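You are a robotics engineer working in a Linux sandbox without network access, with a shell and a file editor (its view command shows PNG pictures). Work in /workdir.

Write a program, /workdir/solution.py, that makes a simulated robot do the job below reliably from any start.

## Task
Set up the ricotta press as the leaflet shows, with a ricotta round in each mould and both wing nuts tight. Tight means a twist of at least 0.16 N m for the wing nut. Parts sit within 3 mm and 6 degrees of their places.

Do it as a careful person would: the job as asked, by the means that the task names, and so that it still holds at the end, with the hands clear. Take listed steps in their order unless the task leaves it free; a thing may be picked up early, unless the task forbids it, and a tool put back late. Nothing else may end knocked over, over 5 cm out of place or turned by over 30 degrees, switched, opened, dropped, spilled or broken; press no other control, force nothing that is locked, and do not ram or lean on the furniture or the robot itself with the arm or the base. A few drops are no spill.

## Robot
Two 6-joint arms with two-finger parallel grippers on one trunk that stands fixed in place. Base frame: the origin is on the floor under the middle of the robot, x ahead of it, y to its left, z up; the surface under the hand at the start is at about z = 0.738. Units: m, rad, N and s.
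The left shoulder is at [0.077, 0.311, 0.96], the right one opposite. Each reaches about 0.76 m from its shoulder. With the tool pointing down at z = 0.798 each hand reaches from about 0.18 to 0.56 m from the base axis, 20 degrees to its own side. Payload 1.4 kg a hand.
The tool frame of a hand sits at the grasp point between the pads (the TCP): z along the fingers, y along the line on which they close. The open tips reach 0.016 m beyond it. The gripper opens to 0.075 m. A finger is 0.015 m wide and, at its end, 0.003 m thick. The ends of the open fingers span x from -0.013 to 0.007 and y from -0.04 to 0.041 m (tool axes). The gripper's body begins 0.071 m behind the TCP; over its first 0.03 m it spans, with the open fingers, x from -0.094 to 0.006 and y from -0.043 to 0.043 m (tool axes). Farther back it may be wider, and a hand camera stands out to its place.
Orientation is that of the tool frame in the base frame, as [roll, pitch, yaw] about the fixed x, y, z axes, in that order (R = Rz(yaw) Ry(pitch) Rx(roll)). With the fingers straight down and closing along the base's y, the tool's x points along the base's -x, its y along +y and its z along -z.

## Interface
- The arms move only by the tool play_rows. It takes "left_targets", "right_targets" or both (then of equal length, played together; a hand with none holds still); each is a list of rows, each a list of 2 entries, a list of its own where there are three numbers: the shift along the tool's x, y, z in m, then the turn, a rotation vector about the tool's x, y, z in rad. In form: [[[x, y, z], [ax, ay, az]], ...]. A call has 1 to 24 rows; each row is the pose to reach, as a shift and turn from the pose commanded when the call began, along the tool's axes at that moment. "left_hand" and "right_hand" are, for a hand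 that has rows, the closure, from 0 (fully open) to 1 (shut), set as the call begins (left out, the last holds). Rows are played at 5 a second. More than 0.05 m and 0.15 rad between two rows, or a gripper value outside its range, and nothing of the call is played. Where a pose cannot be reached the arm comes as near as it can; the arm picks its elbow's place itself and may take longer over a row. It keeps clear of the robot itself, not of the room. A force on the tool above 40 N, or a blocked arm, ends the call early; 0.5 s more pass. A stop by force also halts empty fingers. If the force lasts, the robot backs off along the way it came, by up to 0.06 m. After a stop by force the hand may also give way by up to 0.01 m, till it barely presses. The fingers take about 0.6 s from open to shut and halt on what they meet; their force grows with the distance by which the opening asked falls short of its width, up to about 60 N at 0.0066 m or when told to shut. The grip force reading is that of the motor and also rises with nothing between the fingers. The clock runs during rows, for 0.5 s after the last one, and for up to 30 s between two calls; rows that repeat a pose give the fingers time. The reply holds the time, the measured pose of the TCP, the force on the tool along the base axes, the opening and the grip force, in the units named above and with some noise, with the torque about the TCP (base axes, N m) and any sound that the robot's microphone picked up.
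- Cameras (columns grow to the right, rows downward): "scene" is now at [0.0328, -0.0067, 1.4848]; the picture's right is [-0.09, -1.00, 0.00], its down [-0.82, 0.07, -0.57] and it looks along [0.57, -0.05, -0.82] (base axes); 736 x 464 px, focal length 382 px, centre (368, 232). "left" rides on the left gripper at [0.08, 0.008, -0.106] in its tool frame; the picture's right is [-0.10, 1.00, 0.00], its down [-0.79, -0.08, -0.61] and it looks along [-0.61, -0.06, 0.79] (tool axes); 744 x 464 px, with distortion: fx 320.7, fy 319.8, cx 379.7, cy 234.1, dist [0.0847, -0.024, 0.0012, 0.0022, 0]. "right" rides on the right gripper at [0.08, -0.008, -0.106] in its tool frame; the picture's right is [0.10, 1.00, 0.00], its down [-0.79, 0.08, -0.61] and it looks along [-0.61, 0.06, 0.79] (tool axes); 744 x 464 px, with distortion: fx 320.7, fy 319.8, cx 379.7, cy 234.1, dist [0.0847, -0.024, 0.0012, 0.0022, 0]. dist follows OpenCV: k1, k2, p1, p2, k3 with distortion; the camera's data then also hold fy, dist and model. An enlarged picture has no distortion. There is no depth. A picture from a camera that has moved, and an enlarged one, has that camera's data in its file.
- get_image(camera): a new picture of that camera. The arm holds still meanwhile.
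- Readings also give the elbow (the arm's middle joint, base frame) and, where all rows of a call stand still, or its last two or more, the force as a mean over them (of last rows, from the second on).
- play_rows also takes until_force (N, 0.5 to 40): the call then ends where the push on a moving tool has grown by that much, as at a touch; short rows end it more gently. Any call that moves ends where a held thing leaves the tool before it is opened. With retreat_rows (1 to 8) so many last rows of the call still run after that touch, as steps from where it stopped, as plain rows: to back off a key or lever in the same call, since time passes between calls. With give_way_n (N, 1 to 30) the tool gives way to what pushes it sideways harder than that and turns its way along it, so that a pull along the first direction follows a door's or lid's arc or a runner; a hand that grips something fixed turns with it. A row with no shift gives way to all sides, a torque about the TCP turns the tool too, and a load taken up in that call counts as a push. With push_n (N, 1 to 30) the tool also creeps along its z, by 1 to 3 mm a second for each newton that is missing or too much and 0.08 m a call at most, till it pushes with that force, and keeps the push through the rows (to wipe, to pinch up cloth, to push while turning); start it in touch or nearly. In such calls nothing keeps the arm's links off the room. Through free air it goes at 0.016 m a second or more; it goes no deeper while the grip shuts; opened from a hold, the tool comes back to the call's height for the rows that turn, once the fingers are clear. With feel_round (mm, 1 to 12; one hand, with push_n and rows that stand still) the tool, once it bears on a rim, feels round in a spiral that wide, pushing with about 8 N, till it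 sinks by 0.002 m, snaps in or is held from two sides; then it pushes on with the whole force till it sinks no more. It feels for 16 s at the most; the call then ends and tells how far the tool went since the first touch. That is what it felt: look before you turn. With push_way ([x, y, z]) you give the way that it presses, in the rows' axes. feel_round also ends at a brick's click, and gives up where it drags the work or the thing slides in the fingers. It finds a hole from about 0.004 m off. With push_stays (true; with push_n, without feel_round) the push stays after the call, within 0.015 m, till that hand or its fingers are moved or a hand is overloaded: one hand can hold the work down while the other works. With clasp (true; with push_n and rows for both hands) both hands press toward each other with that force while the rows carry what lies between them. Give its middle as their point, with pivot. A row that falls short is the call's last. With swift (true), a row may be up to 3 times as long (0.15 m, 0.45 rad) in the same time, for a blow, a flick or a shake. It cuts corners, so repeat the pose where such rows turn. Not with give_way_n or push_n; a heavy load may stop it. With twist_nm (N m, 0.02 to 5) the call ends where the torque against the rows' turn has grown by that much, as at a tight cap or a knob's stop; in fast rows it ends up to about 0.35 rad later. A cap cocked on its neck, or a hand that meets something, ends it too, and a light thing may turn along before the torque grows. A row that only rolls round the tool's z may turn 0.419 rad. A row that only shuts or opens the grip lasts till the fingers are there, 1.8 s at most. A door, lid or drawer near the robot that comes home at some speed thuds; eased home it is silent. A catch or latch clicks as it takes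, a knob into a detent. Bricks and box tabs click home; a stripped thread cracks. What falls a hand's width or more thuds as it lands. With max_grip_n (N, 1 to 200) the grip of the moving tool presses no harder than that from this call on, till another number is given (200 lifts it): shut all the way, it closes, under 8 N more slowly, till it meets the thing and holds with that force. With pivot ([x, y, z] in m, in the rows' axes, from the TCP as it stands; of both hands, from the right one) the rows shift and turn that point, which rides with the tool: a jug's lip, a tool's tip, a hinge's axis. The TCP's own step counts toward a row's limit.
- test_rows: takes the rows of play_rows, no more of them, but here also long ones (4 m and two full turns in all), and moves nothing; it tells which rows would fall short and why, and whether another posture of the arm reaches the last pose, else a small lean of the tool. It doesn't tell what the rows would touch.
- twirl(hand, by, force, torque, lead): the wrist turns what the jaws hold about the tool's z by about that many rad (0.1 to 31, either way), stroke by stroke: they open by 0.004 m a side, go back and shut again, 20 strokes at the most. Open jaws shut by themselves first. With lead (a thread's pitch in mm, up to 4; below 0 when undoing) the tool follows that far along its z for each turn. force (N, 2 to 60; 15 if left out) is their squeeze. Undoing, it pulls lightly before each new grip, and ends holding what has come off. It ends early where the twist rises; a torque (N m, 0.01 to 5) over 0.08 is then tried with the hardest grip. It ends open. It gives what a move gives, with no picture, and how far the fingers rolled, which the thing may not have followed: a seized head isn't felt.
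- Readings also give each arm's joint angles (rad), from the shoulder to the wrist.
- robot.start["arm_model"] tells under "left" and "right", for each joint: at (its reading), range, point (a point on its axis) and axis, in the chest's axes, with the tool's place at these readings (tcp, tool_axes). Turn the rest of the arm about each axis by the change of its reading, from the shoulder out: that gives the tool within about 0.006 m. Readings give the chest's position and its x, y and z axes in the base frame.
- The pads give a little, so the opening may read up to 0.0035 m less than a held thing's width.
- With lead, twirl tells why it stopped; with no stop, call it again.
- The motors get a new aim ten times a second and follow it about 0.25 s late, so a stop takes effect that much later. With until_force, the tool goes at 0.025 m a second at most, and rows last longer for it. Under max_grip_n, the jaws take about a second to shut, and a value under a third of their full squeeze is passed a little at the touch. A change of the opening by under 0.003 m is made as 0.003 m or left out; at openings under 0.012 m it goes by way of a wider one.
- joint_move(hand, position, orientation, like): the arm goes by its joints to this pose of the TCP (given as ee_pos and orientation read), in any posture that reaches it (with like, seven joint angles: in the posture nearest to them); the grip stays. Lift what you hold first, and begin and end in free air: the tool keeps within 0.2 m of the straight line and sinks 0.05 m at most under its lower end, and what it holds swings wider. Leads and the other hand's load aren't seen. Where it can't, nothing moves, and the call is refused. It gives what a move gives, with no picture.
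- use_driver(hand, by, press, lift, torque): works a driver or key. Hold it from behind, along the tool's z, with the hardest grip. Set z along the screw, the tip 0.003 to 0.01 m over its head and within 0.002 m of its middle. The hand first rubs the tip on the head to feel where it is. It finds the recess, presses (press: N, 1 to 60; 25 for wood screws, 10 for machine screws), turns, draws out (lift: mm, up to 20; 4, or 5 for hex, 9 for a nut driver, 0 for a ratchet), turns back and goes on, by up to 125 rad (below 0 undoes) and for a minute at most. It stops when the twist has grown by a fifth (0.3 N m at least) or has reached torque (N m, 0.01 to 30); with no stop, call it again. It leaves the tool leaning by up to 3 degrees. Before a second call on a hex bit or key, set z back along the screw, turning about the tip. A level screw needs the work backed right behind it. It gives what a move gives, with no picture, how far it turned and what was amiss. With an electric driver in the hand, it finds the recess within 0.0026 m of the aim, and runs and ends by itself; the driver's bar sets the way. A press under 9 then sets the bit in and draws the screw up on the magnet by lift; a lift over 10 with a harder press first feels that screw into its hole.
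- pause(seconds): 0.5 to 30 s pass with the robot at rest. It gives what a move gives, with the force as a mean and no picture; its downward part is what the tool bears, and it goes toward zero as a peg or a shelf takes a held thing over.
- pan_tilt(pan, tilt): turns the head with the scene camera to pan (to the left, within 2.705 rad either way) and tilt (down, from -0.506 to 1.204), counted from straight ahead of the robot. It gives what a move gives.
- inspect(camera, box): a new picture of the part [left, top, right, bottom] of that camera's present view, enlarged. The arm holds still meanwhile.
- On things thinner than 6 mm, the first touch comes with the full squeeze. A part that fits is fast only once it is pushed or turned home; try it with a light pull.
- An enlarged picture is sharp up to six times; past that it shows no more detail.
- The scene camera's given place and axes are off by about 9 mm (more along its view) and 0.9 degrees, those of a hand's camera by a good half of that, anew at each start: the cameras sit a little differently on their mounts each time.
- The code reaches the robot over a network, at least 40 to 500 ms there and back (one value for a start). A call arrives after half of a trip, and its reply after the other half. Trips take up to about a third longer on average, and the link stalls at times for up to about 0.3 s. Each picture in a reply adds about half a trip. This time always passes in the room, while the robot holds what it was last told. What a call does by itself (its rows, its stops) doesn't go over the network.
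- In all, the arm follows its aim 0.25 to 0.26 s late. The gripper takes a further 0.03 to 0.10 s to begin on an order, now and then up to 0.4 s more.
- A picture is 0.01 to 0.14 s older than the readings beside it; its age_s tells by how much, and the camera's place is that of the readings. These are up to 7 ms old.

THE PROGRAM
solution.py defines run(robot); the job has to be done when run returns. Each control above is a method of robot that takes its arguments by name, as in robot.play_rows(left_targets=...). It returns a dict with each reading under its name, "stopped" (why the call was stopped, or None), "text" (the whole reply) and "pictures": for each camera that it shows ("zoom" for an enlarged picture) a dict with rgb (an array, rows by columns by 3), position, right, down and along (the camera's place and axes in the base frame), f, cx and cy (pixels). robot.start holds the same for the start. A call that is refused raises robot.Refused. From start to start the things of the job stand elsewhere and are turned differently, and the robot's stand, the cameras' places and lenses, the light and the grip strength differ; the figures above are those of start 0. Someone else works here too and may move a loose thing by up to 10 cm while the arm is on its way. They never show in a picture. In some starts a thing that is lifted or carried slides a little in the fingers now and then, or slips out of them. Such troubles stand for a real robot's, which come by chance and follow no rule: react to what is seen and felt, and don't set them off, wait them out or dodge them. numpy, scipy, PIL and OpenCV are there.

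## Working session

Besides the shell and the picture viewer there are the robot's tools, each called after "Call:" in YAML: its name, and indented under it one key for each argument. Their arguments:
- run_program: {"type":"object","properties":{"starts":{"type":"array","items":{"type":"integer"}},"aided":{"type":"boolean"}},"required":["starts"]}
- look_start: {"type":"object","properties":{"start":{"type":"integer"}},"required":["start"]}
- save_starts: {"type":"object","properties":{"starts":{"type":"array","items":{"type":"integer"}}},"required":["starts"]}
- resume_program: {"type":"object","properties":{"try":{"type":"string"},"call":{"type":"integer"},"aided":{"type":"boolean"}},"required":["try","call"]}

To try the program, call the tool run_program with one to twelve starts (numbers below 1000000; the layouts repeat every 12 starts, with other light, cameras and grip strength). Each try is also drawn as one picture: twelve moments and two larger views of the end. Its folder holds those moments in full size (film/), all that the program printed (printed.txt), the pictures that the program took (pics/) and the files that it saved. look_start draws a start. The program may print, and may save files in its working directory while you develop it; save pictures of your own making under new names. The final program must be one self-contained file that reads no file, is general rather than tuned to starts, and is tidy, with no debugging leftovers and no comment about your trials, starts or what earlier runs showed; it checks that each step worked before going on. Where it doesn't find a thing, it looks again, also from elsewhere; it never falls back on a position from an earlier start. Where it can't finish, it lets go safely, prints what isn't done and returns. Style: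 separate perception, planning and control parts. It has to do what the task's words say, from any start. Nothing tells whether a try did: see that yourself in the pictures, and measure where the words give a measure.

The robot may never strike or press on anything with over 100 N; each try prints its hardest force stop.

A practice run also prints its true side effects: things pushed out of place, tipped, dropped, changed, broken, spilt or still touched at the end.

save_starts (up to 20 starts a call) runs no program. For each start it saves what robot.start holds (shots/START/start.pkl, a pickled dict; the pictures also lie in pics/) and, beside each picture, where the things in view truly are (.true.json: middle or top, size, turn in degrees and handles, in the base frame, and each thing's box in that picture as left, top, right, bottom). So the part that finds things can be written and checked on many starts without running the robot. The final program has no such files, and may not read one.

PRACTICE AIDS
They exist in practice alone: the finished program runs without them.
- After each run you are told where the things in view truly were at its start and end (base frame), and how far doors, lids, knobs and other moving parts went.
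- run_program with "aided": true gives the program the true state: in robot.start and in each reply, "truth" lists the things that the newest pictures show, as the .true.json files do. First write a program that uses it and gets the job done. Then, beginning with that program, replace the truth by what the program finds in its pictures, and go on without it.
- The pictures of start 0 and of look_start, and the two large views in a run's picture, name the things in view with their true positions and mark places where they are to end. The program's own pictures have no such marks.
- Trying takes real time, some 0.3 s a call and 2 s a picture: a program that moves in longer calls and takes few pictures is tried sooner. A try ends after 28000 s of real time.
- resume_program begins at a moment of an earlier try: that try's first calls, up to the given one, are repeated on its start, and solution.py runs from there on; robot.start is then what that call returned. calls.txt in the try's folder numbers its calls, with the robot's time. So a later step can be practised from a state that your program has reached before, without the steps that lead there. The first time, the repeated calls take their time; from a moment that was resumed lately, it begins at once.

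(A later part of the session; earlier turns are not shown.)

```bash
cd /workdir/dev && cat p7_plan.py
```

```text
# ----------------------------------------------------------------------------
# Planning: grasps and ways that are within reach and clear of everything
# ----------------------------------------------------------------------------
GRIP_DEPTH = {"mould": 22, "round": 10, "follower": 14, "bar": 6, "spacer": 7, "nut": 4}
JAW_ROOM = {"mould": 0.02, "round": 0.02, "follower": 0.024, "bar": 0.013, "spacer": 0.018, "nut": 0.014}
PEEK = {"bar": (0.0, 0.028, 0.01), "spacer": (0.006, 0.009, 0.014), "nut": (0.006, 0.009, 0.014)}
BAR_GRIP_X = 50.0
LOOK_DISTANCE = 0.075
LEAST_MARGIN = 0.07
STEEPEST = 52 * DEG
FEASIBLE = -0.45
STROKE = (106 * DEG, -90 * DEG)


def pad_pose(place, heading, tilt):
    """The tool's pose with the middle of its pads at place."""
    return tool_pose(place, heading, tilt) @ shifted(*-PAD)


def lowest_tip(tool, opening):
    return apply(tool, grid([-0.005, 0.007], [-opening / 2, opening / 2], [TIP_REACH]))[:, 2].min()


def backed_off(tool, distance):
    """The tool drawn back on a line between its own axis and the vertical."""
    way = UP - 1.5 * tool[:3, 2]
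    return rigid(None, way * distance / norm(way)) @ tool


def park_pose(side):
    return tool_pose([0.19, 0.46 * SIDES[side], 1.0], -25 * DEG * SIDES[side], 10 * DEG)


def holding(grasp, place, heading):
    """The tool's pose that has a part, held as in grasp, upright at place."""
    tool = inverse(grasp)
    return upright(place, heading - heading_of(tool)) @ tool


def best_of(options):
    """The option, a tuple that begins with its worth, that is worth most."""
    return max(options, key=lambda option: option[0], default=(-9.0, None))


class Planner:
    def __init__(self, bench):
        self.bench = bench

    def jaw_gap(self, kind):
        return min(FULL_OPENING, self.bench.size(WIDTH[kind]) + JAW_ROOM[kind])

    def grip_pose(self, part, spin, tilt):
        """The tool's pose on a part: turned by spin about the part's axis and tilted against it."""
        place = (self.bench.size(HEIGHT[part.kind]) - GRIP_DEPTH[part.kind] * MM) * UP
        if part.kind == "bar":
            place = place - self.bench.size(BAR_GRIP_X) * level(spin)
        tool = part.pose @ pad_pose(place, spin, tilt)
        dip = part.points[:, 2].min() + 3 * MM - lowest_tip(tool, self.jaw_gap(part.kind))
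        return raised(tool, np.clip(dip, 0, 5 * MM))

    def clearance(self, tools, points, ignored=(), floor=True):
        """For each tool pose, the least distance from these points of the hand to anything else.

        Without floor, the points may come as low as the table and graze a tray's rim.
        """
        tools = np.asarray(tools)
        points = (points @ tools[:, :3, :3].transpose(0, 2, 1) + tools[:, None, :3, 3]).reshape(-1, 3)
        gaps = (points[:, 2] - self.bench.table) * (1 if floor else 6)
        for body in self.bench.everything():
            if body not in ignored and body.kind not in ignored:
                top = body.place[2] + (0.03 if body.kind in ("rod", "tray") else 0.08)
                near = (points[:, 2] < top + 0.03) & (np.abs(points[:, :2] - body.place[:2]).max(axis=1) < (
                    0.22 if body.kind in ("press", "bar", "tray") else 0.11))
                if near.any():
                    extra = 0.01 if body.kind in ("tray", "press") and not floor else 0
                    gaps[near] = np.minimum(gaps[near], body.distance(points[near]) + extra)
        return gaps.reshape(len(tools), -1).min(axis=1)

    def comfort(self, hand, tools, opening, ignored=(), least_room=-0.003):
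        """From 0 (just feasible) to 1: how much room and reach the hand has at these poses."""
        if tools[0][2, 2] > -np.cos(STEEPEST):
            return -9.0
        reach = min((hand.margin(tool) - LEAST_MARGIN) / 0.2 for tool in tools)
        if reach < -0.25:
            return reach - 1
        points = hand_points(opening)
        tips = points[:, 2] > -0.02
        room = min(self.clearance(tools, points[tips], ignored, floor=False).min(),
                   self.clearance(tools, points[~tips], ignored).min())
        if room < least_room:
            return room - 1
        aside = wrapped(heading_of(tools[0]) - bearing(hand.side, tools[0][:3, 3]))
        return min(reach, (room - 0.003) / 0.012, 1.0) - 0.1 * abs(aside) - abs(tools[0][2, 1])

    def taking(self, hand, part, tilt):
        """How well and at which pose the tool grips a part with this tilt against its axis."""
        options = []
        for spin in np.arange(0, 360, 180 if part.kind in ("bar", "nut") else 15) * DEG:
            tool = self.grip_pose(part, spin, tilt)
            tools = [tool, backed_off(tool, 0.03), backed_off(tool, LOOK_DISTANCE), raised(tool, 0.03)]
            options.append((self.comfort(hand, tools, self.jaw_gap(part.kind), [part]), tool))
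        return best_of(options)

    def peek_place(self, hand, kind, mouth, heading):
        """Where to hold a part so that the camera sees both it and the mouth of its seat."""
        ahead, aside, up = PEEK.get(kind, (0.0, 0.0, 0.014))
        inward = np.sign(wrapped(heading - bearing(hand.side, mouth))) or 1
        return mouth + ahead * level(heading) + inward * aside * level(heading + np.pi / 2) + up * UP

    def putting(self, hand, kind, grasp, end):
        """How well and at which heading a part, held as in grasp, goes into a seat."""
        seat, mouth = self.bench.seat(kind, end), self.bench.mouth(kind, end)
        lowest = {"nut": mouth - 0.006 * UP, "round": mouth - 0.024 * UP}.get(kind, seat[:3, 3])
        beneath = {"round": ["mould"], "spacer": ["bar", "rod"], "nut": ["rod"]}.get(kind, [])
        headings = bearing(hand.side, mouth) + np.arange(-90, 91, 15) * DEG
        options = []
        for heading in yaw_of(seat) + np.array([0, np.pi]) if kind == "bar" else headings:
            places = (lowest, mouth + 0.01 * UP, self.peek_place(hand, kind, mouth, heading))
            tools = [holding(grasp, place, heading) for place in places]
            options.append((self.comfort(hand, tools, self.jaw_gap(kind), beneath, 0.002), heading))
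        return best_of(options)

    def fetching(self, hand, part, end):
        """How well this hand takes a part to a seat, and the tool's pose on the part for that."""
        options = []
        for tilt in np.arange(0, 46, 5) * DEG:
            worth, tool = self.taking(hand, part, tilt)
            more = self.putting(hand, part.kind, inverse(tool) @ part.pose, end)[0] if worth > FEASIBLE else worth
            if more > FEASIBLE:
                options.append((min(worth, more) + 0.1 * max(worth, more) - 0.3 * tilt, tool))
        return best_of(options)

    def righting(self, hand, part):
        """The same for taking a part to set it down again, as nearly upright as can be."""
        options = []
        for tilt in np.arange(-180, 180, 5) * DEG:
            worth, tool = self.taking(hand, part, tilt)
            if worth > FEASIBLE:
                lean = abs(tilt - np.clip(tilt, -20 * DEG, 40 * DEG))
                options.append((3 + min(worth, 0.5) - 0.5 * lean - (lean > 35 * DEG), tool))
        return best_of(options)

    def setting_down(self, hand):
        """The tool's pose that has the held part on a free spot, so that it stands or can be righted from there."""
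        wanted, options = tilt_of(inverse(hand.grasp)), []
        spots = sorted(self.bench.free_spots, key=lambda spot: norm(spot - shoulder_of(hand.side)))[:60]
        for tilt in {np.clip(wanted, low * DEG, high * DEG) for low, high in ((-28, 48), (-18, 38))}:
            lean = abs(wanted - tilt)
            for spot in spots:
                for heading in bearing(hand.side, spot) + np.arange(-100, 101, 20) * DEG:
                    part = self.bench.resting(hand.carried(tool_pose(spot, heading, tilt)), spot)
                    tool = part.pose @ inverse(hand.grasp)
                    tools = [raised(tool, 0.004), raised(tool, 0.03), backed_off(tool, LOOK_DISTANCE)]
                    if wanted - tilt > 30 * DEG:
                        again = pad_pose(apply(tool, PAD), heading, -22 * DEG)
                        tools += [again, backed_off(again, LOOK_DISTANCE)]
                    room = self.clearance([raised(part.pose, 0.006)], part.shape.points)[0]
                    if room > 0.005:
                        options.append((self.comfort(hand, tools, self.jaw_gap(part.kind)) - 2 * lean, lean, tool))
        options = [(worth, tool) for worth, lean, tool in options if worth + 2 * lean > FEASIBLE]
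        if not options:
            raise Trouble(f"there is no room to set the {hand.held.kind} down")
        return best_of(options)[1]

    def viewing(self, hand, kind, end):
        """How well and from which pose this hand's camera looks into a seat."""
        part = self.bench.body(kind, upright(self.bench.mouth(kind, end), yaw_of(self.bench.press.pose)))
        worth, tool = best_of(self.taking(hand, part, tilt) for tilt in np.array([10, 25, 40]) * DEG)
        return worth, backed_off(tool, 0.045)

    def lookout(self, hand):
        """A pose from which this hand's camera sees behind and beside the press, and the places to look at."""
        press, side = self.bench.press.place, SIDES[hand.side]
        pose = tool_pose([0.4, 0.2 * side, press[2] + 0.24], -65 * DEG * side, 0.0)
        return pose, press + np.array([[0.12, 0.09 * side, 0], [0.12, -0.04 * side, 0], [0.0, 0.14 * side, 0]])

    def overview(self, hand):
        """A pose from which this hand's camera sees all of the press."""
        press = self.bench.press.place
        heading, distance = bearing(hand.side, press), norm((press - shoulder_of(hand.side))[:2])
        return tool_pose(press - max(0.1, distance - 0.4) * level(heading) + 0.25 * UP, heading, 20 * DEG)

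    def hauling(self, hand, end, presses):
        """The tool's poses on a rod while the press goes through these poses, and the reach to spare."""
        def tools(tilt):
            places = [apply(press, [end * self.bench.size(ROD_X), 0, self.bench.size(ROD_TOP) - 0.04]) for press in presses]
            return [tool_pose(place, bearing(hand.side, place), tilt) @ shifted(x=0.007) for place in places]

        def spare(tilt):
            poses = [raised(tool, 0.035) for tool in tools(tilt)]
            return min(0.25, *map(hand.margin, poses)) - 0.1 * tilt

        tilt = max(np.arange(10, 46, 5) * DEG, key=spare)
        return tools(tilt), spare(tilt)

    def turning(self, hand, nut):
        """The tilt at which this hand best swings through half a turn on a nut, and the reach to spare."""
        def spare(tilt):
            headings = bearing(hand.side, nut.place) + np.linspace(*STROKE, 9)
            poses = [self.grip_pose(nut.at(upright(nut.place + 0.006 * UP)), heading, tilt) for heading in headings]
            return min(0.2, *map(hand.margin, poses)) - 0.1 * tilt

        tilt = max(np.arange(0, 26, 5) * DEG, key=spare)
        return tilt, spare(tilt)

    def wound_up(self, hand, nut, tilt):
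        """The tool's pose on a nut, turned as far back as the wrist allows."""
        farthest = bearing(hand.side, nut.place) + STROKE[0]
        return self.grip_pose(nut, np.pi * ((farthest - yaw_of(nut.pose)) // np.pi), tilt)

    def route(self, hand, goal):
        """Waypoints from where the hand is to goal; None if there is no free way."""
        points = hand_points(hand.opening)
        if hand.held:
            points = np.vstack([points, apply(hand.grasp, hand.held.shape.points)])
        for room in (0.03, 0.018, 0.008):
            way = Roadmap(self, hand, points, room + hand.doubt[0]).way(hand.pose, goal)
            if way:
                return way
        return None


class Roadmap:
    """Finds a short way on which these points of a hand keep some room to everything."""

    def __init__(self, planner, hand, points, room):
        self.planner, self.hand, self.points, self.room = planner, hand, points, room

    def clearance(self, poses):
        return self.planner.clearance(poses, self.points)

    def roomy(self, poses, margin=0.03):
        poses = [pose for pose in poses if self.hand.margin(pose) >= margin - 1e-6]
        return [pose for pose, gap in zip(poses, self.clearance(poses)) if gap >= self.room] if poses else []

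    def is_free(self, start, goal):
        poses = poses_along([start, goal], 0.012, 0.08)
        least = min(0.03, self.hand.margin(start), self.hand.margin(goal)) - 0.005
        return (all(self.hand.margin(pose) >= least for pose in poses[::2])
                and self.clearance(poses).min() >= min(self.room, self.clearance([start, goal]).min() - 0.002))

    def escapes(self, pose):
        inward = -level(bearing(self.hand.side, pose[:3, 3]))
        return self.roomy([rigid(None, up * UP + back * inward) @ pose for back in (0, 0.02, 0.05, 0.09, 0.15)
                           for up in (0, 0.02, 0.05, 0.08, 0.12, 0.16, 0.2)], min(0.03, self.hand.margin(pose)))

    def detours(self, start, goal):
        middle, across = between(start, goal, 0.5), np.linspace(-0.12, 0.12, 5)
        places = middle[:3, 3] + grid(across, across, [0.02, 0.08, 0.14])
        return self.roomy([pose for place in places if place[0] > 0.22 for pose in (
            rigid(middle[:3, :3], place), tool_pose(place, bearing(self.hand.side, place), 25 * DEG))])

    def way(self, start, goal):
        leaving, arriving = self.escapes(start), self.escapes(goal)
        poses = [start, goal, *leaving, *arriving, *self.detours(start, goal)]
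        places, axes = np.array(poses)[:, :3, 3], np.array(poses)[:, :3, :3].reshape(-1, 9)
        lengths = np.linalg.norm(places[:, None] - places, axis=2) + 0.03 * np.linalg.norm(axes[:, None] - axes, axis=2)
        costs = lengths + np.where(lengths > 1e-6, 0.02, 1e-6)
        index = np.arange(len(poses)) - 2
        costs[0, (index < 0) | (index >= len(leaving))] = 0
        costs[(index < len(leaving)) | (index >= len(leaving) + len(arriving)), 1] = 0
        checked = set()
        for _ in range(250):
            before, path = dijkstra(costs, indices=0, return_predecessors=True)[1], [1]
            while path[0] > 0:
                path.insert(0, before[path[0]])
            if path[0] < 0:
                break
            for edge in zip(path, path[1:]):
                if edge not in checked and not self.is_free(poses[edge[0]], poses[edge[1]]):
                    costs[edge] = 0
                    break
                checked.add(edge)
            else:
                return [poses[b] for a, b in zip(path, path[1:]) if lengths[a, b] > 1e-6] or [goal]
        return None


class HaulPlanner:
    """Plans how to draw the loose press to where both arms reach all over it.

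    Lifted a little by one rod, the press trails its other end like a barrow.
    A state is its x, y and yaw; a move is the end held, a turn and an advance.
    """

    MOVES = grid(ENDS, np.arange(-80, 81, 5) * DEG, np.arange(-0.015, 0.17, 0.015))
    CELL = 0.005

    def __init__(self, bench):
        self.bench = bench
        self.start = np.array([*bench.press.place[:2], yaw_of(bench.press.pose)])
        rim = grid(np.linspace(-120, 120, 7), np.linspace(-68, 68, 5), [0])[:, :2]
        self.rim = bench.size(rim[(np.abs(rim) == [120, 68]).any(axis=1)])
        self.room = self.map_room()
        self.least_room = min(0.02, self.room_at(self.start[None])[0] - 0.003)
        self.deepest = self.points(self.start[None], self.rim)[..., 0].max() + 0.005
        self.fronts = [min(corners_of(tray), key=lambda corner: corner[0]) for tray in bench.trays]

    def map_room(self):
        """A map of the distance to the nearest tray or loose part; negative within them."""
        bench = self.bench
        xs, ys = (np.arange(low, high, self.CELL) for low, high in WORK_AREA.T)
        points = grid(xs, ys, [bench.table + 3 * MM])
        gaps = [body.distance(points) for body in [*bench.trays, *bench.loose]]
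        room = np.min([np.ones(len(points)), *gaps], axis=0).reshape(len(ys), len(xs))
        return (room - self.CELL * cv2.distanceTransform(np.uint8(room < 0), cv2.DIST_L2, 3)).T

    @staticmethod
    def points(states, local):
        cos, sin = np.cos(states[:, 2:]), np.sin(states[:, 2:])
        x, y = np.transpose(local)
        return np.stack([states[:, :1] + cos * x - sin * y, states[:, 1:2] + sin * x + cos * y], axis=-1)

    def room_at(self, states):
        cells = np.round((self.points(states, self.rim) - WORK_AREA[0]) / self.CELL).astype(int)
        cells = np.clip(cells, 0, np.array(self.room.shape) - 1)
        return self.room[cells[..., 0], cells[..., 1]].min(axis=1)

    def hauled(self, states, moves, share=1.0):
        end, turn, advance = moves[:, 0], share * moves[:, 1], share * moves[:, 2]
        yaws = states[:, 2] + np.outer([0, 0.5, 1], turn)
        lengths = end * np.array([-self.bench.size(120) + 0 * turn, advance, self.bench.size(120) + 0 * turn])
        shift = np.column_stack([(lengths * np.cos(yaws)).sum(axis=0), (lengths * np.sin(yaws)).sum(axis=0), turn])
        return states + shift

    def rods(self, states):
        return self.points(states, [(end * self.bench.size(ROD_X), 0) for end in ENDS])

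    def misfit(self, states):
        """By how many metres the rods and rings lie beyond the easy reach of the arms, or the base on a tray."""
        rods = self.rods(states)
        left, right = (np.linalg.norm(rods - shoulder_of(side)[:2], axis=2) for side in SIDES)
        is_left = rods[..., 1] > rods[:, ::-1, 1]
        own, other = np.where(is_left, left, right), np.where(is_left, right - 0.52, left - 0.55)
        askew = np.abs(wrapped(states[:, 2] - np.pi / 2, np.pi)) - 10 * DEG
        beyond = (np.maximum(own - 0.4, 0) + 0.5 * np.maximum(other, 0)).sum(axis=1)
        return beyond + 0.06 * np.maximum(askew, 0) + np.clip(10 * (0.005 - self.room_at(states)), 0, 0.1)

    def on_table(self, states):
        """The trays stand on the table, so whatever lies behind their fronts does too."""
        rods = self.rods(states)
        if len(self.fronts) == 2:
            a, b = self.fronts
            front = a[0] + (rods[..., 1] - a[1]) * (b[0] - a[0]) / (b[1] - a[1])
        else:
            front = 0.37
        nearest = min(0.025, np.min(self.rods(self.start[None])[..., 0] - np.mean(front)))
        return (rods[..., 0] - front).min(axis=1) >= nearest

    def effort(self, states, moves):
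        """What each move costs; infinite where it cannot be made."""
        possible, reaches = np.ones(len(states), bool), []
        for share in np.linspace(0, 1, 6):
            now = self.hauled(states, moves, share)
            held = self.rods(now)[np.arange(len(now)), (moves[:, 0] > 0).astype(int)]
            reaches.append([np.linalg.norm(held - shoulder_of(side)[:2], axis=1) for side in SIDES])
            if share:
                possible &= (self.room_at(now) >= self.least_room) & self.on_table(now)
                possible &= self.points(now, self.rim)[..., 0].max(axis=1) <= self.deepest
        reach = np.max(reaches, axis=0).min(axis=0)
        cost = 0.008 + 0.003 * np.abs(moves[:, 1]) + 0.02 * np.abs(moves[:, 2]) + 0.15 * np.maximum(reach - 0.54, 0)
        return np.where(possible & (reach < 0.61), cost, np.inf)

    def next_move(self):
        """The end to hold and the press's poses along the first move of the best plan; None if it stands well."""
        states, spent, firsts = self.start[None], np.zeros(1), None
        best, least = None, self.misfit(states)[0] - 0.004
        for _ in range(4):
            origin, move = (index.ravel() for index in np.indices((len(states), len(self.MOVES))))
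            reached = self.hauled(states[origin], self.MOVES[move])
            misfit = self.misfit(reached)
            keep = np.flatnonzero(self.on_table(reached))
            keep = keep[np.argsort(misfit[keep] + spent[origin[keep]])[:40000]]
            total = spent[origin[keep]] + self.effort(states[origin[keep]], self.MOVES[move[keep]])
            order = np.argsort(total + misfit[keep])[:min(500, np.isfinite(total).sum())]
            if not len(order):
                break
            keep = keep[order]
            states, spent, firsts = reached[keep], total[order], move[keep] if firsts is None else firsts[origin[keep]]
            if spent[0] + misfit[keep[0]] < least:
                best, least = self.MOVES[firsts[0]], spent[0] + misfit[keep[0]]
        if best is None:
            return None
        path = [self.hauled(self.start[None], best[None], share)[0] for share in np.linspace(0, 1, 9)]
        return int(best[0]), [upright((x, y, self.bench.table), yaw) for x, y, yaw in path]


def corners_of(tray):
    x, y = tray.shape.solids[0].offsets[:2]
    return apply(tray.pose, grid([-x, x], [-y, y], [0]))
```

```bash
cd /workdir/dev && cat p8_hand.py p9_job.py
```

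```text
# ----------------------------------------------------------------------------
# Control: one arm with its gripper
# ----------------------------------------------------------------------------
class Link:
    """The robot's controls, with the newest readings kept at hand."""

    def __init__(self, robot):
        self.robot, self.readings = robot, dict(robot.start)

    def call(self, control, **arguments):
        try:
            reply = getattr(self.robot, control)(**arguments)
        except self.robot.Refused as refusal:
            raise Trouble(f"{control} was refused: {refusal}") from refusal
        self.readings.update(reply)
        return reply


class Hand:
    """Moves one gripper in the bench's frame.

    The readings are off by a shift of the wrist and by a turn about it that
    swings along with the arm's plane.  The hand's camera measures both; doubt
    is how far they may have drifted since.
    """

    def __init__(self, link, side):
        self.link, self.side = link, side
        self.offset, self.skew = np.zeros(3), np.eye(3)
        self.doubt = np.array([0.018, 3 * DEG])
        self.aim = self.reading
        self.free_lag = np.zeros(6)
        self.gripping, self.held, self.grasp = False, None, np.eye(4)

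    def read(self, name):
        return np.array(self.link.readings[f"{self.side}_{name}"], float)

    @property
    def opening(self):
        return float(self.read("opening"))

    @property
    def reading(self):
        return rigid(Rotation.from_euler("xyz", self.read("orientation")).as_matrix(), self.read("ee_pos"))

    def plane_of(self, wrist):
        return turned(2, bearing(self.side, wrist))[:3, :3]

    @property
    def pose(self):
        wrist = apply(self.reading, WRIST_IN_TOOL)
        plane = self.plane_of(wrist)
        return rigid(plane @ self.skew @ plane.T @ self.reading[:3, :3], wrist + self.offset) @ shifted(*-WRIST_IN_TOOL)

    @property
    def place(self):
        return self.pose[:3, 3]

    def as_read(self, pose):
        wrist = apply(pose, WRIST_IN_TOOL) - self.offset
        plane = self.plane_of(wrist)
        return rigid(plane @ self.skew.T @ plane.T @ pose[:3, :3], wrist) @ shifted(*-WRIST_IN_TOOL)

    def seen_at(self, pose):
        wrist = apply(self.reading, WRIST_IN_TOOL)
        plane = self.plane_of(wrist)
        self.skew = plane.T @ pose[:3, :3] @ self.reading[:3, :3].T @ plane
        self.offset = apply(pose, WRIST_IN_TOOL) - wrist

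    def carried(self, tool=None):
        """The held part where it is now, or where it would be with the tool at another pose."""
        return self.held.at((self.pose if tool is None else tool) @ self.grasp)

    def margin(self, pose):
        return reach_margin(self.side, self.as_read(pose))

    def play(self, poses, hold=1, **options):
        """Shift the arm's aim as the tool would go from its present pose through these poses.

        Tells whether a rising torque ended the move; any other stop is trouble.
        """
        start, was = self.reading, np.eye(4)
        steps = [inverse(start) @ self.as_read(pose) for pose in poses]
        steps += steps[-1:] * hold
        for first in range(0, len(steps), 24):
            chunk = [inverse(was) @ step for step in steps[first:first + 24]]
            rows = [[twist[:3].tolist(), twist[3:].tolist()] for twist in map(to_twist, chunk)]
            reply = self.link.call("play_rows", **{f"{self.side}_targets": rows}, **options)
            was, self.aim = was @ chunk[-1], self.aim @ chunk[-1]
            if reply["stopped"] or "out of reach" in reply["text"]:
                self.aim = displaced(self.reading, self.free_lag)
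            if reply["stopped"]:
                break
        distance, angle = apart(start, self.reading)
        growth = np.array([0.04 * distance + 0.002 * angle, 0.08 * distance + 0.02 * angle])
        self.doubt = np.maximum(self.doubt, np.minimum(self.doubt + growth, [0.008, 1.5 * DEG]))
        if reply["stopped"] and "torque grew" not in reply["stopped"]:
            raise Trouble(f"the {self.side} arm {reply['stopped']}")
        return bool(reply["stopped"])

    def go(self, waypoints, step=0.03, ending=()):
        """Move through free air."""
        self.play([*poses_along([self.pose, *waypoints], step, 0.14, eased=True), *ending])

    def settle(self, goal, tolerance=2 * MM, lever=0.04, tries=4):
        """Go to a pose; a dying shake at the end frees the joints of their friction."""
        for _ in range(tries):
            aim = displaced(goal, -self.strain)
            self.go([aim], 0.014, shaken(aim))
            self.free_lag = self.lag()
            miss = difference(goal, self.pose)
            if norm(miss[:3] * [1, 1, 0.4]) < tolerance and norm(miss[3:] * [0.5, 0.5, 1]) * lever < tolerance:
                break

    def lag(self):
        return difference(self.aim, self.reading)

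    @property
    def strain(self):
        """How far the aim has run ahead of the tool since it last hung free: a shift and a turn."""
        return self.lag() - self.free_lag

    def nudge(self, shift, turn=(0, 0, 0), step=0.006):
        goal = displaced(self.pose, np.concatenate([shift, turn]))
        self.play(poses_along([self.pose, goal], step, 0.1))

    def swing(self, centre, angle, step, sink=0.0, **options):
        """Turn about the vertical through centre; tells whether a rising torque ended it."""
        count = int(abs(angle) / step) + 1
        shares = np.arange(1, count + 1) / count
        return self.play([shifted(z=-sink * k) @ swung(self.pose, centre, angle * k) for k in shares], **options)

    def bear_down(self, lowest):
        """Sink until the hand or its load bears on something."""
        for _ in range(20):
            if self.strain[2] > -0.011 and self.place[2] > lowest:
                self.nudge(-0.005 * UP, step=0.003)

    def relax(self):
        """Take the strain out of the arm."""
        strain = self.strain
        self.nudge(-strain[:3], -strain[3:])

    def open_to(self, width):
        self.gripping = False
        self.play([self.pose], **{f"{self.side}_hand": float(np.clip(1 - width / FULL_OPENING, 0, 1))})

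    def shut(self, force):
        """Close the fingers with this force and tell how far apart they came to rest."""
        self.gripping = True
        for _ in range(10):
            before = self.opening
            self.play([self.pose], hold=3, max_grip_n=force, **{f"{self.side}_hand": 1.0})
            if abs(self.opening - before) < 0.4 * MM:
                break
        return self.opening

# ----------------------------------------------------------------------------
# The job
# ----------------------------------------------------------------------------
ORDER = ("mould", "round", "follower", "bar", "spacer", "nut")
HEAD_POSES = ((0.0, 1.0), (0.3, 0.9), (-0.3, 0.9))
ATTEMPTS = 12


class Job:
    """Puts the parts on the press in the leaflet's order and tightens the nuts."""

    def __init__(self, robot):
        self.link, self.bench = Link(robot), Bench()
        self.planner = Planner(self.bench)
        self.workers = [Worker(self.link, side, self.bench, self.planner) for side in SIDES]
        self.surveyor, self.colours, self.twists = None, {}, {}
        self.tries_with_grasp = 0

    def holder(self):
        return next((worker for worker in self.workers if worker.hand.held), None)

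    def missing(self, kind):
        holder = self.holder()
        return self.bench.missing(kind) - (holder is not None and holder.hand.held.kind == kind)

    def clear_for(self, worker):
        for other in self.workers:
            if other is not worker:
                other.park()

    def survey(self):
        """With the hands out of the way, find the press, the trays and the loose parts afresh."""
        self.clear_for(None)
        for pan, tilt in HEAD_POSES:
            if not self.bench.press:
                self.surveyor = Surveyor(self.link, self.bench, pan, tilt)
            if self.surveyor.survey_press():
                break
        else:
            raise Trouble("the press is not to be seen")
        self.surveyor.survey_trays()
        self.bench.loose, finder = [], self.finder()
        for kind in finder.EDGE_HEIGHT:
            finder.find(kind, self.missing(kind))

    def finder(self):
        middles = [np.array([0.49, y, self.bench.table + TRAY_FLOOR]) for y in (0.36, 0.0, -0.36)]
        return PartFinder(self.bench, self.surveyor.view_of, middles, 0.24, self.colours)

    def hunt(self, kind):
        """Look for missing parts: in their seats, lying about, and from the sides of the press."""
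        for end in self.bench.open_seats(kind):
            worth, worker = best_of((self.planner.viewing(each.hand, kind, end)[0], each) for each in self.workers)
            if self.missing(kind) and worth > FEASIBLE:
                self.clear_for(worker)
                worker.review(kind, end)
        if self.missing(kind):
            self.clear_for(None)
            self.finder().find(kind, self.missing(kind), fallen=True)
        for worker in self.workers:
            if self.missing(kind):
                pose, middles = self.planner.lookout(worker.hand)
                self.clear_for(worker)
                worker.hand.open_to(FULL_OPENING)
                worker.approach_press(pose)
                PartFinder(self.bench, worker.eye.view_of, middles, 0.1, {}).find(kind, self.missing(kind), fallen=True)

    def bring_press_near(self):
        """Draw the press to where both arms reach it."""
        for moves in range(7):
            move = HaulPlanner(self.bench).next_move()
            if move is None:
                break
            worker = max(self.workers, key=lambda each: self.planner.hauling(each.hand, *move)[1])
            self.clear_for(worker)
            worker.haul(*move)
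            worker.park()
            if not self.surveyor.survey_press():
                raise Trouble("the press is not to be seen")
        if moves:
            self.survey()

    def choose(self, kind):
        """The part and the seat to go on with, so that the next part has a good way too; and who grips it how."""
        parts = [body for body in self.bench.loose if body.kind == kind]
        parts = list(filter(self.bench.is_on_press, parts)) or parts
        if not parts:
            raise Trouble(f"no {kind} is to be seen")
        options = {(part, end): best_of((*self.planner.fetching(each.hand, part, end), each) for each in self.workers)
                   for part in parts for end in self.bench.open_seats(kind)}

        def merit(pair):
            worths = [options[other][0] for other in options
                      if other == pair or (other[0] is not pair[0] and other[1] != pair[1])]
            return min(worths) + 0.01 * max(worths), -options[pair][0]

        part, end = max(options, key=merit)
        _, tool, worker = options[part, end]
        if tool is None:
            _, tool, worker = best_of((*self.planner.righting(each.hand, part), each) for each in self.workers)
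        if tool is None:
            raise Trouble(f"a {kind} lies where it cannot be gripped")
        return part, end, worker, tool

    def fetch(self, kind):
        """Pick up a part of this kind; tells the seat that it is meant for."""
        part, end, worker, tool = self.choose(kind)
        self.clear_for(worker)
        width, self.tries_with_grasp = worker.take(part, tool), 0
        if kind == "mould" and self.bench.scale_doubt > 0.01:
            self.rescale(width / (WIDTH[kind] * MM), worker.hand)
        worker.lift()
        return end

    def rescale(self, scale, hand):
        """Take the parts' size from the width of a gripped one."""
        eye, factor = self.surveyor.eye, scale / self.bench.scale
        self.bench.rescale(scale, eye)
        hand.held.shape = self.bench.shapes[hand.held.kind]
        for worker in self.workers:
            worker.hand.offset += (factor - 1) * (hand.place - eye)
            worker.hand.doubt = np.maximum(worker.hand.doubt, [0.005, DEG])

    def install(self, kind):
        """Bring one part into its seat, or else set it down so that it can be gripped better."""
        if not self.holder() and self.missing(kind):
            self.hunt(kind)
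        if self.bench.open_seats(kind):
            meant = None if self.holder() else self.fetch(kind)
            worker = self.holder()
            worths = {end: self.planner.putting(worker.hand, kind, worker.hand.grasp, end)[0]
                      for end in self.bench.open_seats(kind)}
            end = meant if worths.get(meant, -9) > FEASIBLE else max(worths, key=worths.get)
            self.tries_with_grasp += 1
            if worths[end] > FEASIBLE and self.tries_with_grasp <= 2:
                worker.put(end)
            else:
                worker.set_down()
                self.survey()

    def tighten(self, end):
        nut = self.bench.seated["nut", end]
        worker = max(self.workers, key=lambda each: self.planner.turning(each.hand, nut)[1])
        self.clear_for(worker)
        self.twists[end] = worker.screw(end)

    def get_ready(self):
        for worker in self.workers:
            worker.break_off()
        for worker in self.workers:
            worker.calibrate()
        self.survey()
        if self.bench.open_seats("bar") and not self.holder():
            self.bring_press_near()

    def work(self):
        for kind in ORDER:
            for _ in range(8):
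                if self.bench.open_seats(kind):
                    self.install(kind)
            if self.bench.open_seats(kind):
                raise Trouble(f"a {kind} will not sit in its seat")
        for end in ENDS:
            if end not in self.twists:
                self.tighten(end)

    def stand_down(self):
        """Set down what is held and get the hands clear."""
        for worker in self.workers:
            for step in (worker.break_off, worker.set_down, worker.park):
                try:
                    step()
                except Trouble as trouble:
                    print(f"Trouble while standing down: {trouble}.")

    def report(self):
        undone = [f"{len(self.bench.open_seats(kind))} x {kind} not in place"
                  for kind in ORDER if self.bench.open_seats(kind)]
        if len(self.twists) < len(ENDS):
            print("Not done: " + ", ".join([*undone, f"{len(ENDS) - len(self.twists)} x nut not tight."]))
        else:
            print("Done: the press is set up; twists on the nuts {:.2f} and {:.2f} N m.".format(*self.twists.values()))

    def run(self):
        try:
            for _ in range(ATTEMPTS):
                try:
                    self.get_ready()
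                    return self.work()
                except (Trouble, ValueError, cv2.error) as trouble:
                    print(f"Trouble: {trouble}.")
        finally:
            self.stand_down()
            self.report()
```

```bash
cd /workdir/dev && cat p8_skills.py; cat stub.py; cat stub_drop.py
```

```text
# ----------------------------------------------------------------------------
# Control: what one arm does with the help of its camera
# ----------------------------------------------------------------------------
GRIP_FORCE = {"mould": 14, "round": 4, "follower": 25, "bar": 45, "spacer": 25, "nut": 40, "rod": 60}
PAD_GIVE = 0.9 * MM
NUT_START = 8.0
SNUG_TWIST, FIRM_TWIST, FULL_TWIST = 0.12, 0.22, 0.3


class Worker:
    """One arm with its camera."""

    def __init__(self, link, side, bench, planner):
        self.bench, self.planner = bench, planner
        self.hand = Hand(link, side)
        self.eye = Eye(self.hand, bench, link.robot.start["pictures"][side])

    # Getting about

    def way_to(self, goal):
        """Waypoints to goal; a hand that is hemmed in first edges up and towards its shoulder."""
        hand = self.hand
        for attempt in range(4):
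            way = self.planner.route(hand, goal)
            if way:
                return way
            hand.nudge(0.02 * UP - 0.01 * attempt * level(bearing(hand.side, hand.place)))
        raise Trouble(f"there is no free way for the {hand.side} arm")

    def follow(self, way):
        self.hand.go(way, 0.025 if self.hand.held else 0.032)

    def travel(self, goal):
        self.follow(self.way_to(goal))
        self.hand.settle(goal, tries=1)

    def approach_press(self, goal):
        """Travel to a pose at the press, with a look at it before the room gets tight and one on arrival."""
        way = self.way_to(goal)
        looks = [[*way[:number], pose] for number, leg in enumerate(zip([self.hand.pose, *way], way[:-1]))
                 for pose in poses_along(leg, 0.02, 0.2) if self.eye.would_see(pose, goal[:3, 3] - 0.08 * UP)]
        if looks and apart(self.hand.pose, goal)[0] > 0.08:
            self.follow(looks[-1])
            self.sight_press()
            way = self.way_to(goal)
        self.follow(way)
        self.hand.settle(goal, tries=1)
        self.sight_press()

    def park(self):
        goal = park_pose(self.hand.side)
        if apart(self.hand.pose, goal)[0] > 0.04:
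            self.follow(self.way_to(goal))

    def break_off(self):
        """Get clear after trouble, keeping hold of a part that is still in the fingers."""
        hand = self.hand
        hand.relax()
        if hand.held:
            width = hand.shut(GRIP_FORCE[hand.held.kind])
            to_rod = min(self.bench.rod(end).distance(apply(hand.pose, [PAD]))[0] for end in ENDS)
            if width < (0.01 if to_rod < 0.01 else 1.5 * MM):
                hand.held = None
        if hand.held:
            self.withdraw(0.0)
        elif hand.gripping:
            hand.open_to(hand.opening + 0.025)
        hand.doubt = np.maximum(hand.doubt, [0.012, 2 * DEG])
        self.park()

    # Looking

    def calibrate(self):
        """Look at the open fingers, against one background or another."""
        for turn in (0, 0.5, -0.5):
            if not self.eye.calibrated and not self.hand.held:
                self.hand.open_to(FULL_OPENING)
                self.travel(park_pose(self.hand.side) @ turned(2, turn))
                self.eye.calibrate()

    def sight_press(self):
        """Find where the hand is from the press with all that is on it, if enough of that is in view."""
        eye, assembly = self.eye, self.bench.assembly()
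        view = eye.view_of(box_around(assembly, 0.01 + 2 * self.hand.doubt[0]))
        if len(view.outline(assembly, eye.in_hand())[0]) > 60 and not eye.locate(view, assembly):
            raise Trouble("the press is not where it was")

    def sight(self, part):
        """Find a loose part from where the hand is, among its neighbours."""
        hand, eye, bench = self.hand, self.eye, self.bench
        group = [body for body in [*bench.loose, *bench.assembly()] if norm(body.place - part.place) < 0.14]
        view = eye.view_of(box_around([part], 0.03 + 2 * hand.doubt[0]))
        if not eye.locate(view, group, least=0.25) or not eye.find_again(view, part):
            raise Trouble(f"the {part.kind} is not where it was")

    def check_grasp(self, spread, also=()):
        """See how the held part lies in the fingers, in a view that also takes in some more points."""
        view = self.eye.view_of(np.vstack([box_around([self.hand.carried()], 3 * spread), *also]))
        if self.eye.weigh_up_grasp(view, spread) < 0.3:
            raise Trouble(f"the {self.hand.held.kind} is not seen in the fingers")
        return view

    def sight_seat(self, end):
        """Look closely at the held part and the seat under it."""
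        hand, eye, bench, kind = self.hand, self.eye, self.bench, self.hand.held.kind
        rods = [bench.rod(each) for each in ENDS]
        around = bench.mouth(kind, end) + grid([-1, 1], [-1, 1], [-1, 0]) * (bench.size(WIDTH[kind]) / 2 + 0.012)
        view = self.check_grasp(1.5 * MM, box_around(rods, 0.012) if kind == "bar" else around)
        if not eye.locate(view, bench.assembly()):
            raise Trouble("the press is not where it was")
        if kind in PEEK:
            eye.centre_on(min(rods, key=lambda rod: norm(rod.place - hand.place)))

    def judge(self, part, end):
        """See whether a part sits in its seat, and note it as seated or loose; tells whether it is there at all."""
        self.bench.seated.pop((part.kind, end), None)
        verdict = self.eye.judge_seat(part)
        if verdict == "seated":
            self.bench.seated[part.kind, end] = part
        elif verdict == "askew":
            self.bench.loose.append(part)
        return verdict != "absent"

    def as_seated(self, kind, end):
        return self.bench.body(kind, raised(self.bench.seat(kind, end), self.bench.size(NUT_START) * (kind == "nut")))

    def review(self, kind, end):
        """Look whether a missing part has ended up in this seat."""
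        self.hand.open_to(self.planner.jaw_gap(kind))
        self.approach_press(self.planner.viewing(self.hand, kind, end)[1])
        self.judge(self.as_seated(kind, end), end)

    # Taking

    def close_in(self, goal):
        """Cover the last stretch to a grip without a shake."""
        hand = self.hand
        hand.go([between(hand.pose, goal, 1 - 0.004 / max(apart(hand.pose, goal)[0], 0.004))], 0.008)
        for _ in range(2):
            if apart(hand.pose, goal)[0] > MM:
                hand.go([goal], 0.004)

    def take(self, part, tool):
        """Grip a loose part with the tool at this pose; tells the width between the fingers."""
        hand, bench, grip = self.hand, self.bench, inverse(part.pose) @ tool
        hand.open_to(self.planner.jaw_gap(part.kind))
        self.travel(backed_off(tool, LOOK_DISTANCE))
        self.sight(part)
        hand.settle(backed_off(part.pose @ grip, GRIP_DEPTH[part.kind] * MM + 0.02))
        self.sight(part)
        self.close_in(part.pose @ grip)
        grasp = inverse(hand.pose) @ part.pose
        width = hand.shut(GRIP_FORCE[part.kind]) + PAD_GIVE
        if abs(width - bench.size(WIDTH[part.kind])) > 1.5 * MM + (0.02 + 2 * bench.scale_doubt) * width:
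            raise Trouble(f"the fingers did not close on the {part.kind}")
        bench.loose.remove(part)
        hand.held, hand.grasp = part, shifted(y=-grasp[1, 3]) @ grasp
        return width

    def withdraw(self, least):
        """Raise the held part by so much at least, and clear of a seat that it stands in."""
        hand, bench, part = self.hand, self.bench, self.hand.carried()
        mouths = [bench.mouth(part.kind, end) for end in bench.open_seats(part.kind)]
        rises = [mouth[2] + 0.014 - part.points[:, 2].min() for mouth in mouths
                 if norm((mouth - bench.middle(part))[:2]) < 0.03]
        hand.go([raised(hand.pose, max([least, *rises]))], 0.008)

    def lift(self):
        self.withdraw(0.03)
        self.check_grasp(2.5 * MM)

    # Putting

    def tool_for(self, place, heading=None):
        """The tool's pose that has the held part upright at place."""
        hand = self.hand
        tool = holding(hand.grasp, place, heading_of(hand.pose) if heading is None else heading)
        if hand.held.kind == "bar":
            tool = swung(tool, place, wrapped(yaw_of(self.bench.press.pose) - yaw_of(tool @ hand.grasp), np.pi))
        return tool

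    def put(self, end):
        """Bring the held part into its seat and let go of it."""
        hand, bench, kind = self.hand, self.bench, self.hand.held.kind

        def peek():
            return self.tool_for(self.planner.peek_place(hand, kind, bench.mouth(kind, end), heading), heading)

        heading = self.planner.putting(hand, kind, hand.grasp, end)[1]
        self.approach_press(raised(peek(), 0.008))
        for _ in range(4):
            hand.settle(peek())
            self.sight_seat(end)
            mouth = bench.mouth(kind, end)
            above = self.tool_for(mouth + 0.008 * UP)
            if hand.margin(above) < 0:
                raise Trouble(f"the {kind} lies too askew in the fingers")
            hand.settle(above, 0.8 * MM, lever=0.15 if kind == "bar" else 0.04)
            if self.lower_into(end, mouth):
                return self.release(end)
            hand.relax()
            self.withdraw(0.0)
            self.check_grasp(2.5 * MM)
        raise Trouble(f"the {kind} does not go into its seat")

    def lower_into(self, end, mouth):
        """Lower the held part, and work it loose where it sticks; tells whether it got home."""
        hand, kind = self.hand, self.hand.held.kind
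        home = self.bench.seat(kind, end)[2, 3] + (0.006 if kind == "bar" else 0.004)
        lowest = home - 0.016
        if kind == "round":
            lowest = mouth[2] + 0.003 - (lowest_tip(hand.pose, hand.opening) - hand.carried().place[2])
            home = lowest + 0.004
        elif kind == "nut":
            home = mouth[2] - 0.002
        heights = [np.inf] * 2
        while True:
            self.sink(mouth, lowest)
            foot = hand.carried().place
            if foot[2] > mouth[2] + 0.007:
                raise Trouble(f"the hand meets something on the way to the {kind}'s seat")
            if foot[2] < home and norm((foot - mouth)[:2]) > 0.007:
                return False
            if foot[2] < home and (kind != "nut" or len(heights) > 2 and self.is_caught()):
                return True
            if foot[2] > heights[-2] - 0.002:
                return False
            hand.nudge((-0.006 - hand.strain[2]) * UP)
            hand.play(spiralled(hand.pose, 0.007 if foot[2] > heights[-1] - 0.002 else 0.005))
            heights.append(foot[2])

    def is_caught(self):
        """Whether the held part is kept from moving to either side, as by a rod through it."""
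        hand, places = self.hand, []
        hand.relax()
        way = 0.008 * hand.pose[:3, 1]
        for share in (1, -2, 1):
            hand.nudge(share * way)
            places.append(hand.place)
        return norm(places[0] - places[1]) < 0.0085

    def sink(self, mouth, lowest):
        """Steer the held part down to the mouth, then let it slide on until it bears on something.

        The bar is wagged on its way, since its far end may catch without being felt.
        """
        hand, follows = self.hand, True
        for _ in range(30):
            foot = hand.carried().place[2]
            if foot < lowest + 0.5 * MM or hand.strain[2] < (-0.012 if follows or foot > mouth[2] + 0.005 else -0.008):
                break
            step = min(2.5 * MM if abs(foot - mouth[2]) < 0.01 else 0.005, foot - lowest + 0.5 * MM)
            if foot > mouth[2] + MM:
                hand.go([self.tool_for([*mouth[:2], foot - step])], 0.004)
            elif hand.held.kind == "bar" and foot < mouth[2] - MM:
                hand.play(wagged(hand.pose, hand.place - 0.13 * level(heading_of(hand.pose)), min(step, 0.004)))
            else:
                hand.nudge(-step * UP, step=0.003)
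            follows = foot - hand.carried().place[2] > 0.4 * step

    def let_go(self):
        hand, kind = self.hand, self.hand.held.kind
        hand.relax()
        hand.open_to(max(self.planner.jaw_gap(kind), hand.opening + 0.008))
        hand.held = None
        hand.go([backed_off(hand.pose, GRIP_DEPTH[kind] * MM + 0.025)], 0.012)

    def release(self, end):
        """Let go of the held part and see how it sits in its seat."""
        kind = self.hand.held.kind
        part = self.as_seated(kind, end)
        if kind == "nut":
            part.pose = upright(part.place, yaw_of(self.hand.carried().pose))
        self.let_go()
        self.bench.seated[kind, end] = part
        try:
            self.sight_press()
        finally:
            del self.bench.seated[kind, end]
        if not self.judge(part, end):
            raise Trouble(f"the {kind} is not seen in its seat")

    def set_down(self):
        """Lower the held part onto a free spot until it bears there, and let go of it."""
        hand = self.hand
        if hand.held:
            tool = self.planner.setting_down(hand)
            self.travel(raised(tool, 0.03))
            hand.bear_down(tool[2, 3] - 0.015)
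            self.let_go()

    # Screwing

    def screw(self, end):
        """Run a nut down its rod in half turns and tighten it; tells the twist reached."""
        hand, nut = self.hand, self.bench.seated["nut", end]
        tilt, frictions, snug = self.planner.turning(hand, nut)[0], [], False

        def tool():
            return self.planner.wound_up(hand, nut, tilt)

        hand.open_to(FULL_OPENING)
        self.approach_press(raised(tool(), 0.03))
        hand.settle(raised(tool(), 0.004))
        for number in range(24):
            self.sight_nut(end, 30 if number else 90)
            if apart(hand.pose, tool())[1] > 0.5:
                hand.swing(nut.place, self.swing_to(heading_of(tool())), 0.14)
            if apart(hand.pose, tool())[0] > 2 * MM or apart(hand.pose, tool())[1] > 3 * DEG:
                hand.settle(tool())
            if abs(hand.shut(GRIP_FORCE["nut"]) + PAD_GIVE - self.bench.size(WIDTH["nut"])) > 3 * MM:
                raise Trouble("the fingers did not close on the nut")
            start = heading_of(hand.pose)
            stroke = self.swing_to(bearing(hand.side, nut.place) + (-STROKE[0] if snug else STROKE[1]))
            twist = self.tighten(nut, stroke, np.median(frictions or [0.08])) if snug else 0
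            if not snug:
                snug = hand.swing(nut.place, stroke, 0.13, sink=1.5 * MM, twist_nm=SNUG_TWIST)
                frictions += [] if snug else [hand.read("moment")[2]]
            elif twist < SNUG_TWIST:
                snug = False
            self.bench.turn_nut(end, 15 * DEG * snug - self.swing_to(start))
            hand.relax()
            hand.open_to(FULL_OPENING)
            if twist >= FIRM_TWIST:
                hand.go([raised(hand.pose, 0.03)], 0.012)
                if nut.place[2] > self.bench.seat("nut", end)[2, 3] + 3 * MM:
                    raise Trouble("the nut jams before it is down")
                return twist
            hand.swing(nut.place, self.swing_to(heading_of(tool())), 0.28, swift=True)
        raise Trouble("the nut does not come tight")

    def swing_to(self, heading):
        """The turn about the vertical from the hand's heading to this one, by the way that the wrist allows."""
        ahead = bearing(self.hand.side, self.hand.place)
        return wrapped(heading - ahead) - wrapped(heading_of(self.hand.pose) - ahead)

    def sight_nut(self, end, degrees):
        """See how the nut's wings stand, within so many degrees of what is expected."""
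        bench, nut = self.bench, self.bench.seated["nut", end]
        view = self.eye.view_of(box_around([nut], 0.02))
        if not self.eye.locate(view, [nut, bench.seated["spacer", end], bench.seated["bar", 0]]):
            raise Trouble("the press is not where it was")
        fit = search([view], [nut], nut.pose, [0.3 * MM, 0.3 * MM, MM, 0.002, 0.002, 0.6 * degrees * DEG],
                     [body for body in bench.assembly() if body is not nut], np.arange(-degrees, degrees + 1, 10) * DEG)
        if fit.score < 0.3:
            raise Trouble("the nut is not to be seen on its rod")
        bench.turn_nut(end, yaw_of(fit.motion))

    def tighten(self, nut, stroke, friction):
        """Turn on in small steps until the twist is full or has been firm for a long way; tells the twist."""
        twists, turn = [0.0], 0.0
        while turn > stroke:
            step = (-1 if max(twists) > 0.16 or turn < -32 * DEG and twists[-1] > SNUG_TWIST else -4) * DEG
            self.hand.swing(nut.place, step, 0.1, hold=3)
            twists.append(self.hand.read("moment")[2] - friction)
            turn += step
            if twists[-1] >= FULL_TWIST or sum(twist >= FIRM_TWIST for twist in twists) >= 40:
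                return max(twists)
        return min(twists[-3:])

    # Hauling

    def grip_rod(self, tool):
        hand = self.hand
        hand.open_to(0.055)
        for pose in (self.planner.overview(hand), backed_off(tool, 0.08)):
            self.travel(pose)
            self.sight_press()
        hand.settle(backed_off(tool, 0.06), 3 * MM)
        self.close_in(tool)
        if abs(hand.shut(GRIP_FORCE["rod"]) - self.bench.size(WIDTH["rod"])) > 2 * MM:
            raise Trouble("the fingers did not close on the rod")

    def haul(self, end, presses):
        """Lift the press a little by a rod, draw it through these poses as far as it follows, and set it down."""
        hand = self.hand
        tools = self.planner.hauling(hand, end, presses)[0]
        self.grip_rod(tools[0])
        height = hand.place[2] + 0.004
        for _ in range(6):
            if hand.place[2] < height and hand.strain[2] < 0.04:
                hand.nudge(0.008 * UP)
        for before, tool, press in zip(tools, tools[1:], presses[1:]):
            if norm(hand.strain[:2]) < 0.05:
                hand.nudge(np.array([*tool[:2, 3], height]) - hand.place, difference(tool, before)[3:], 0.008)
                self.bench.move_press(press)
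        hand.relax()
        hand.bear_down(height - 0.02)
        hand.relax()
        hand.open_to(0.055)
        hand.go([backed_off(hand.pose, 0.075)], 0.015)
import sys; sys.path.insert(0,'/workdir/dev')
from dbg import *
def run(robot): guarded(main)(robot)
def main(robot):
    job=Job(robot);job.run()
    job.surveyor.view_of(box_around(job.bench.assembly(),.02));say('END',job.twists,true_rel())
import sys; sys.path.insert(0,'/workdir/dev')
from dbg import *
def run(robot): guarded(main)(robot)
SETS=[['mould','spacer'],['round','nut'],['follower','spacer'],['spacer','nut','bar']]
def main(robot):
    n=int(os.getcwd().split('start')[-1]);todo=list(SETS[n%4]);rng=np.random.default_rng(n);lift=Worker.lift;core.ATTEMPTS=14
    def drop(s):
        lift(s);h=s.hand;k=h.held.kind
        if k in todo:
            todo.remove(k);p=h.carried();mid=s.bench.middle(p)
            if k!='bar':
                a=np.clip(rng.uniform(45,70)*DEG,0,55*DEG-tilt_of(h.pose)) if tilt_of(h.pose)<18*DEG else -rng.uniform(45,55)*DEG
                b=bearing(h.side,mid);d=norm((mid-shoulder_of(h.side))[:2])
                goal=tool_pose(h.place+(.01 if a>0 else .075)*UP-(a<0)*max(d-.38,0)*level(b),heading_of(h.pose),tilt_of(h.pose)+a)
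                s.follow(s.way_to(goal))
            else: h.go([raised(h.pose,.03)@turned(2,.3)@turned(0,.3)])
            say('INJECT',k);h.open_to(FULL_OPENING);raise Trouble('injected drop of the '+k)
    Worker.lift=drop;Job.tighten=lambda s,e: None
    job=Job(robot);job.run()
    job.surveyor.view_of(box_around(job.bench.assembly(),.02));say('END',job.twists,true_rel())
```

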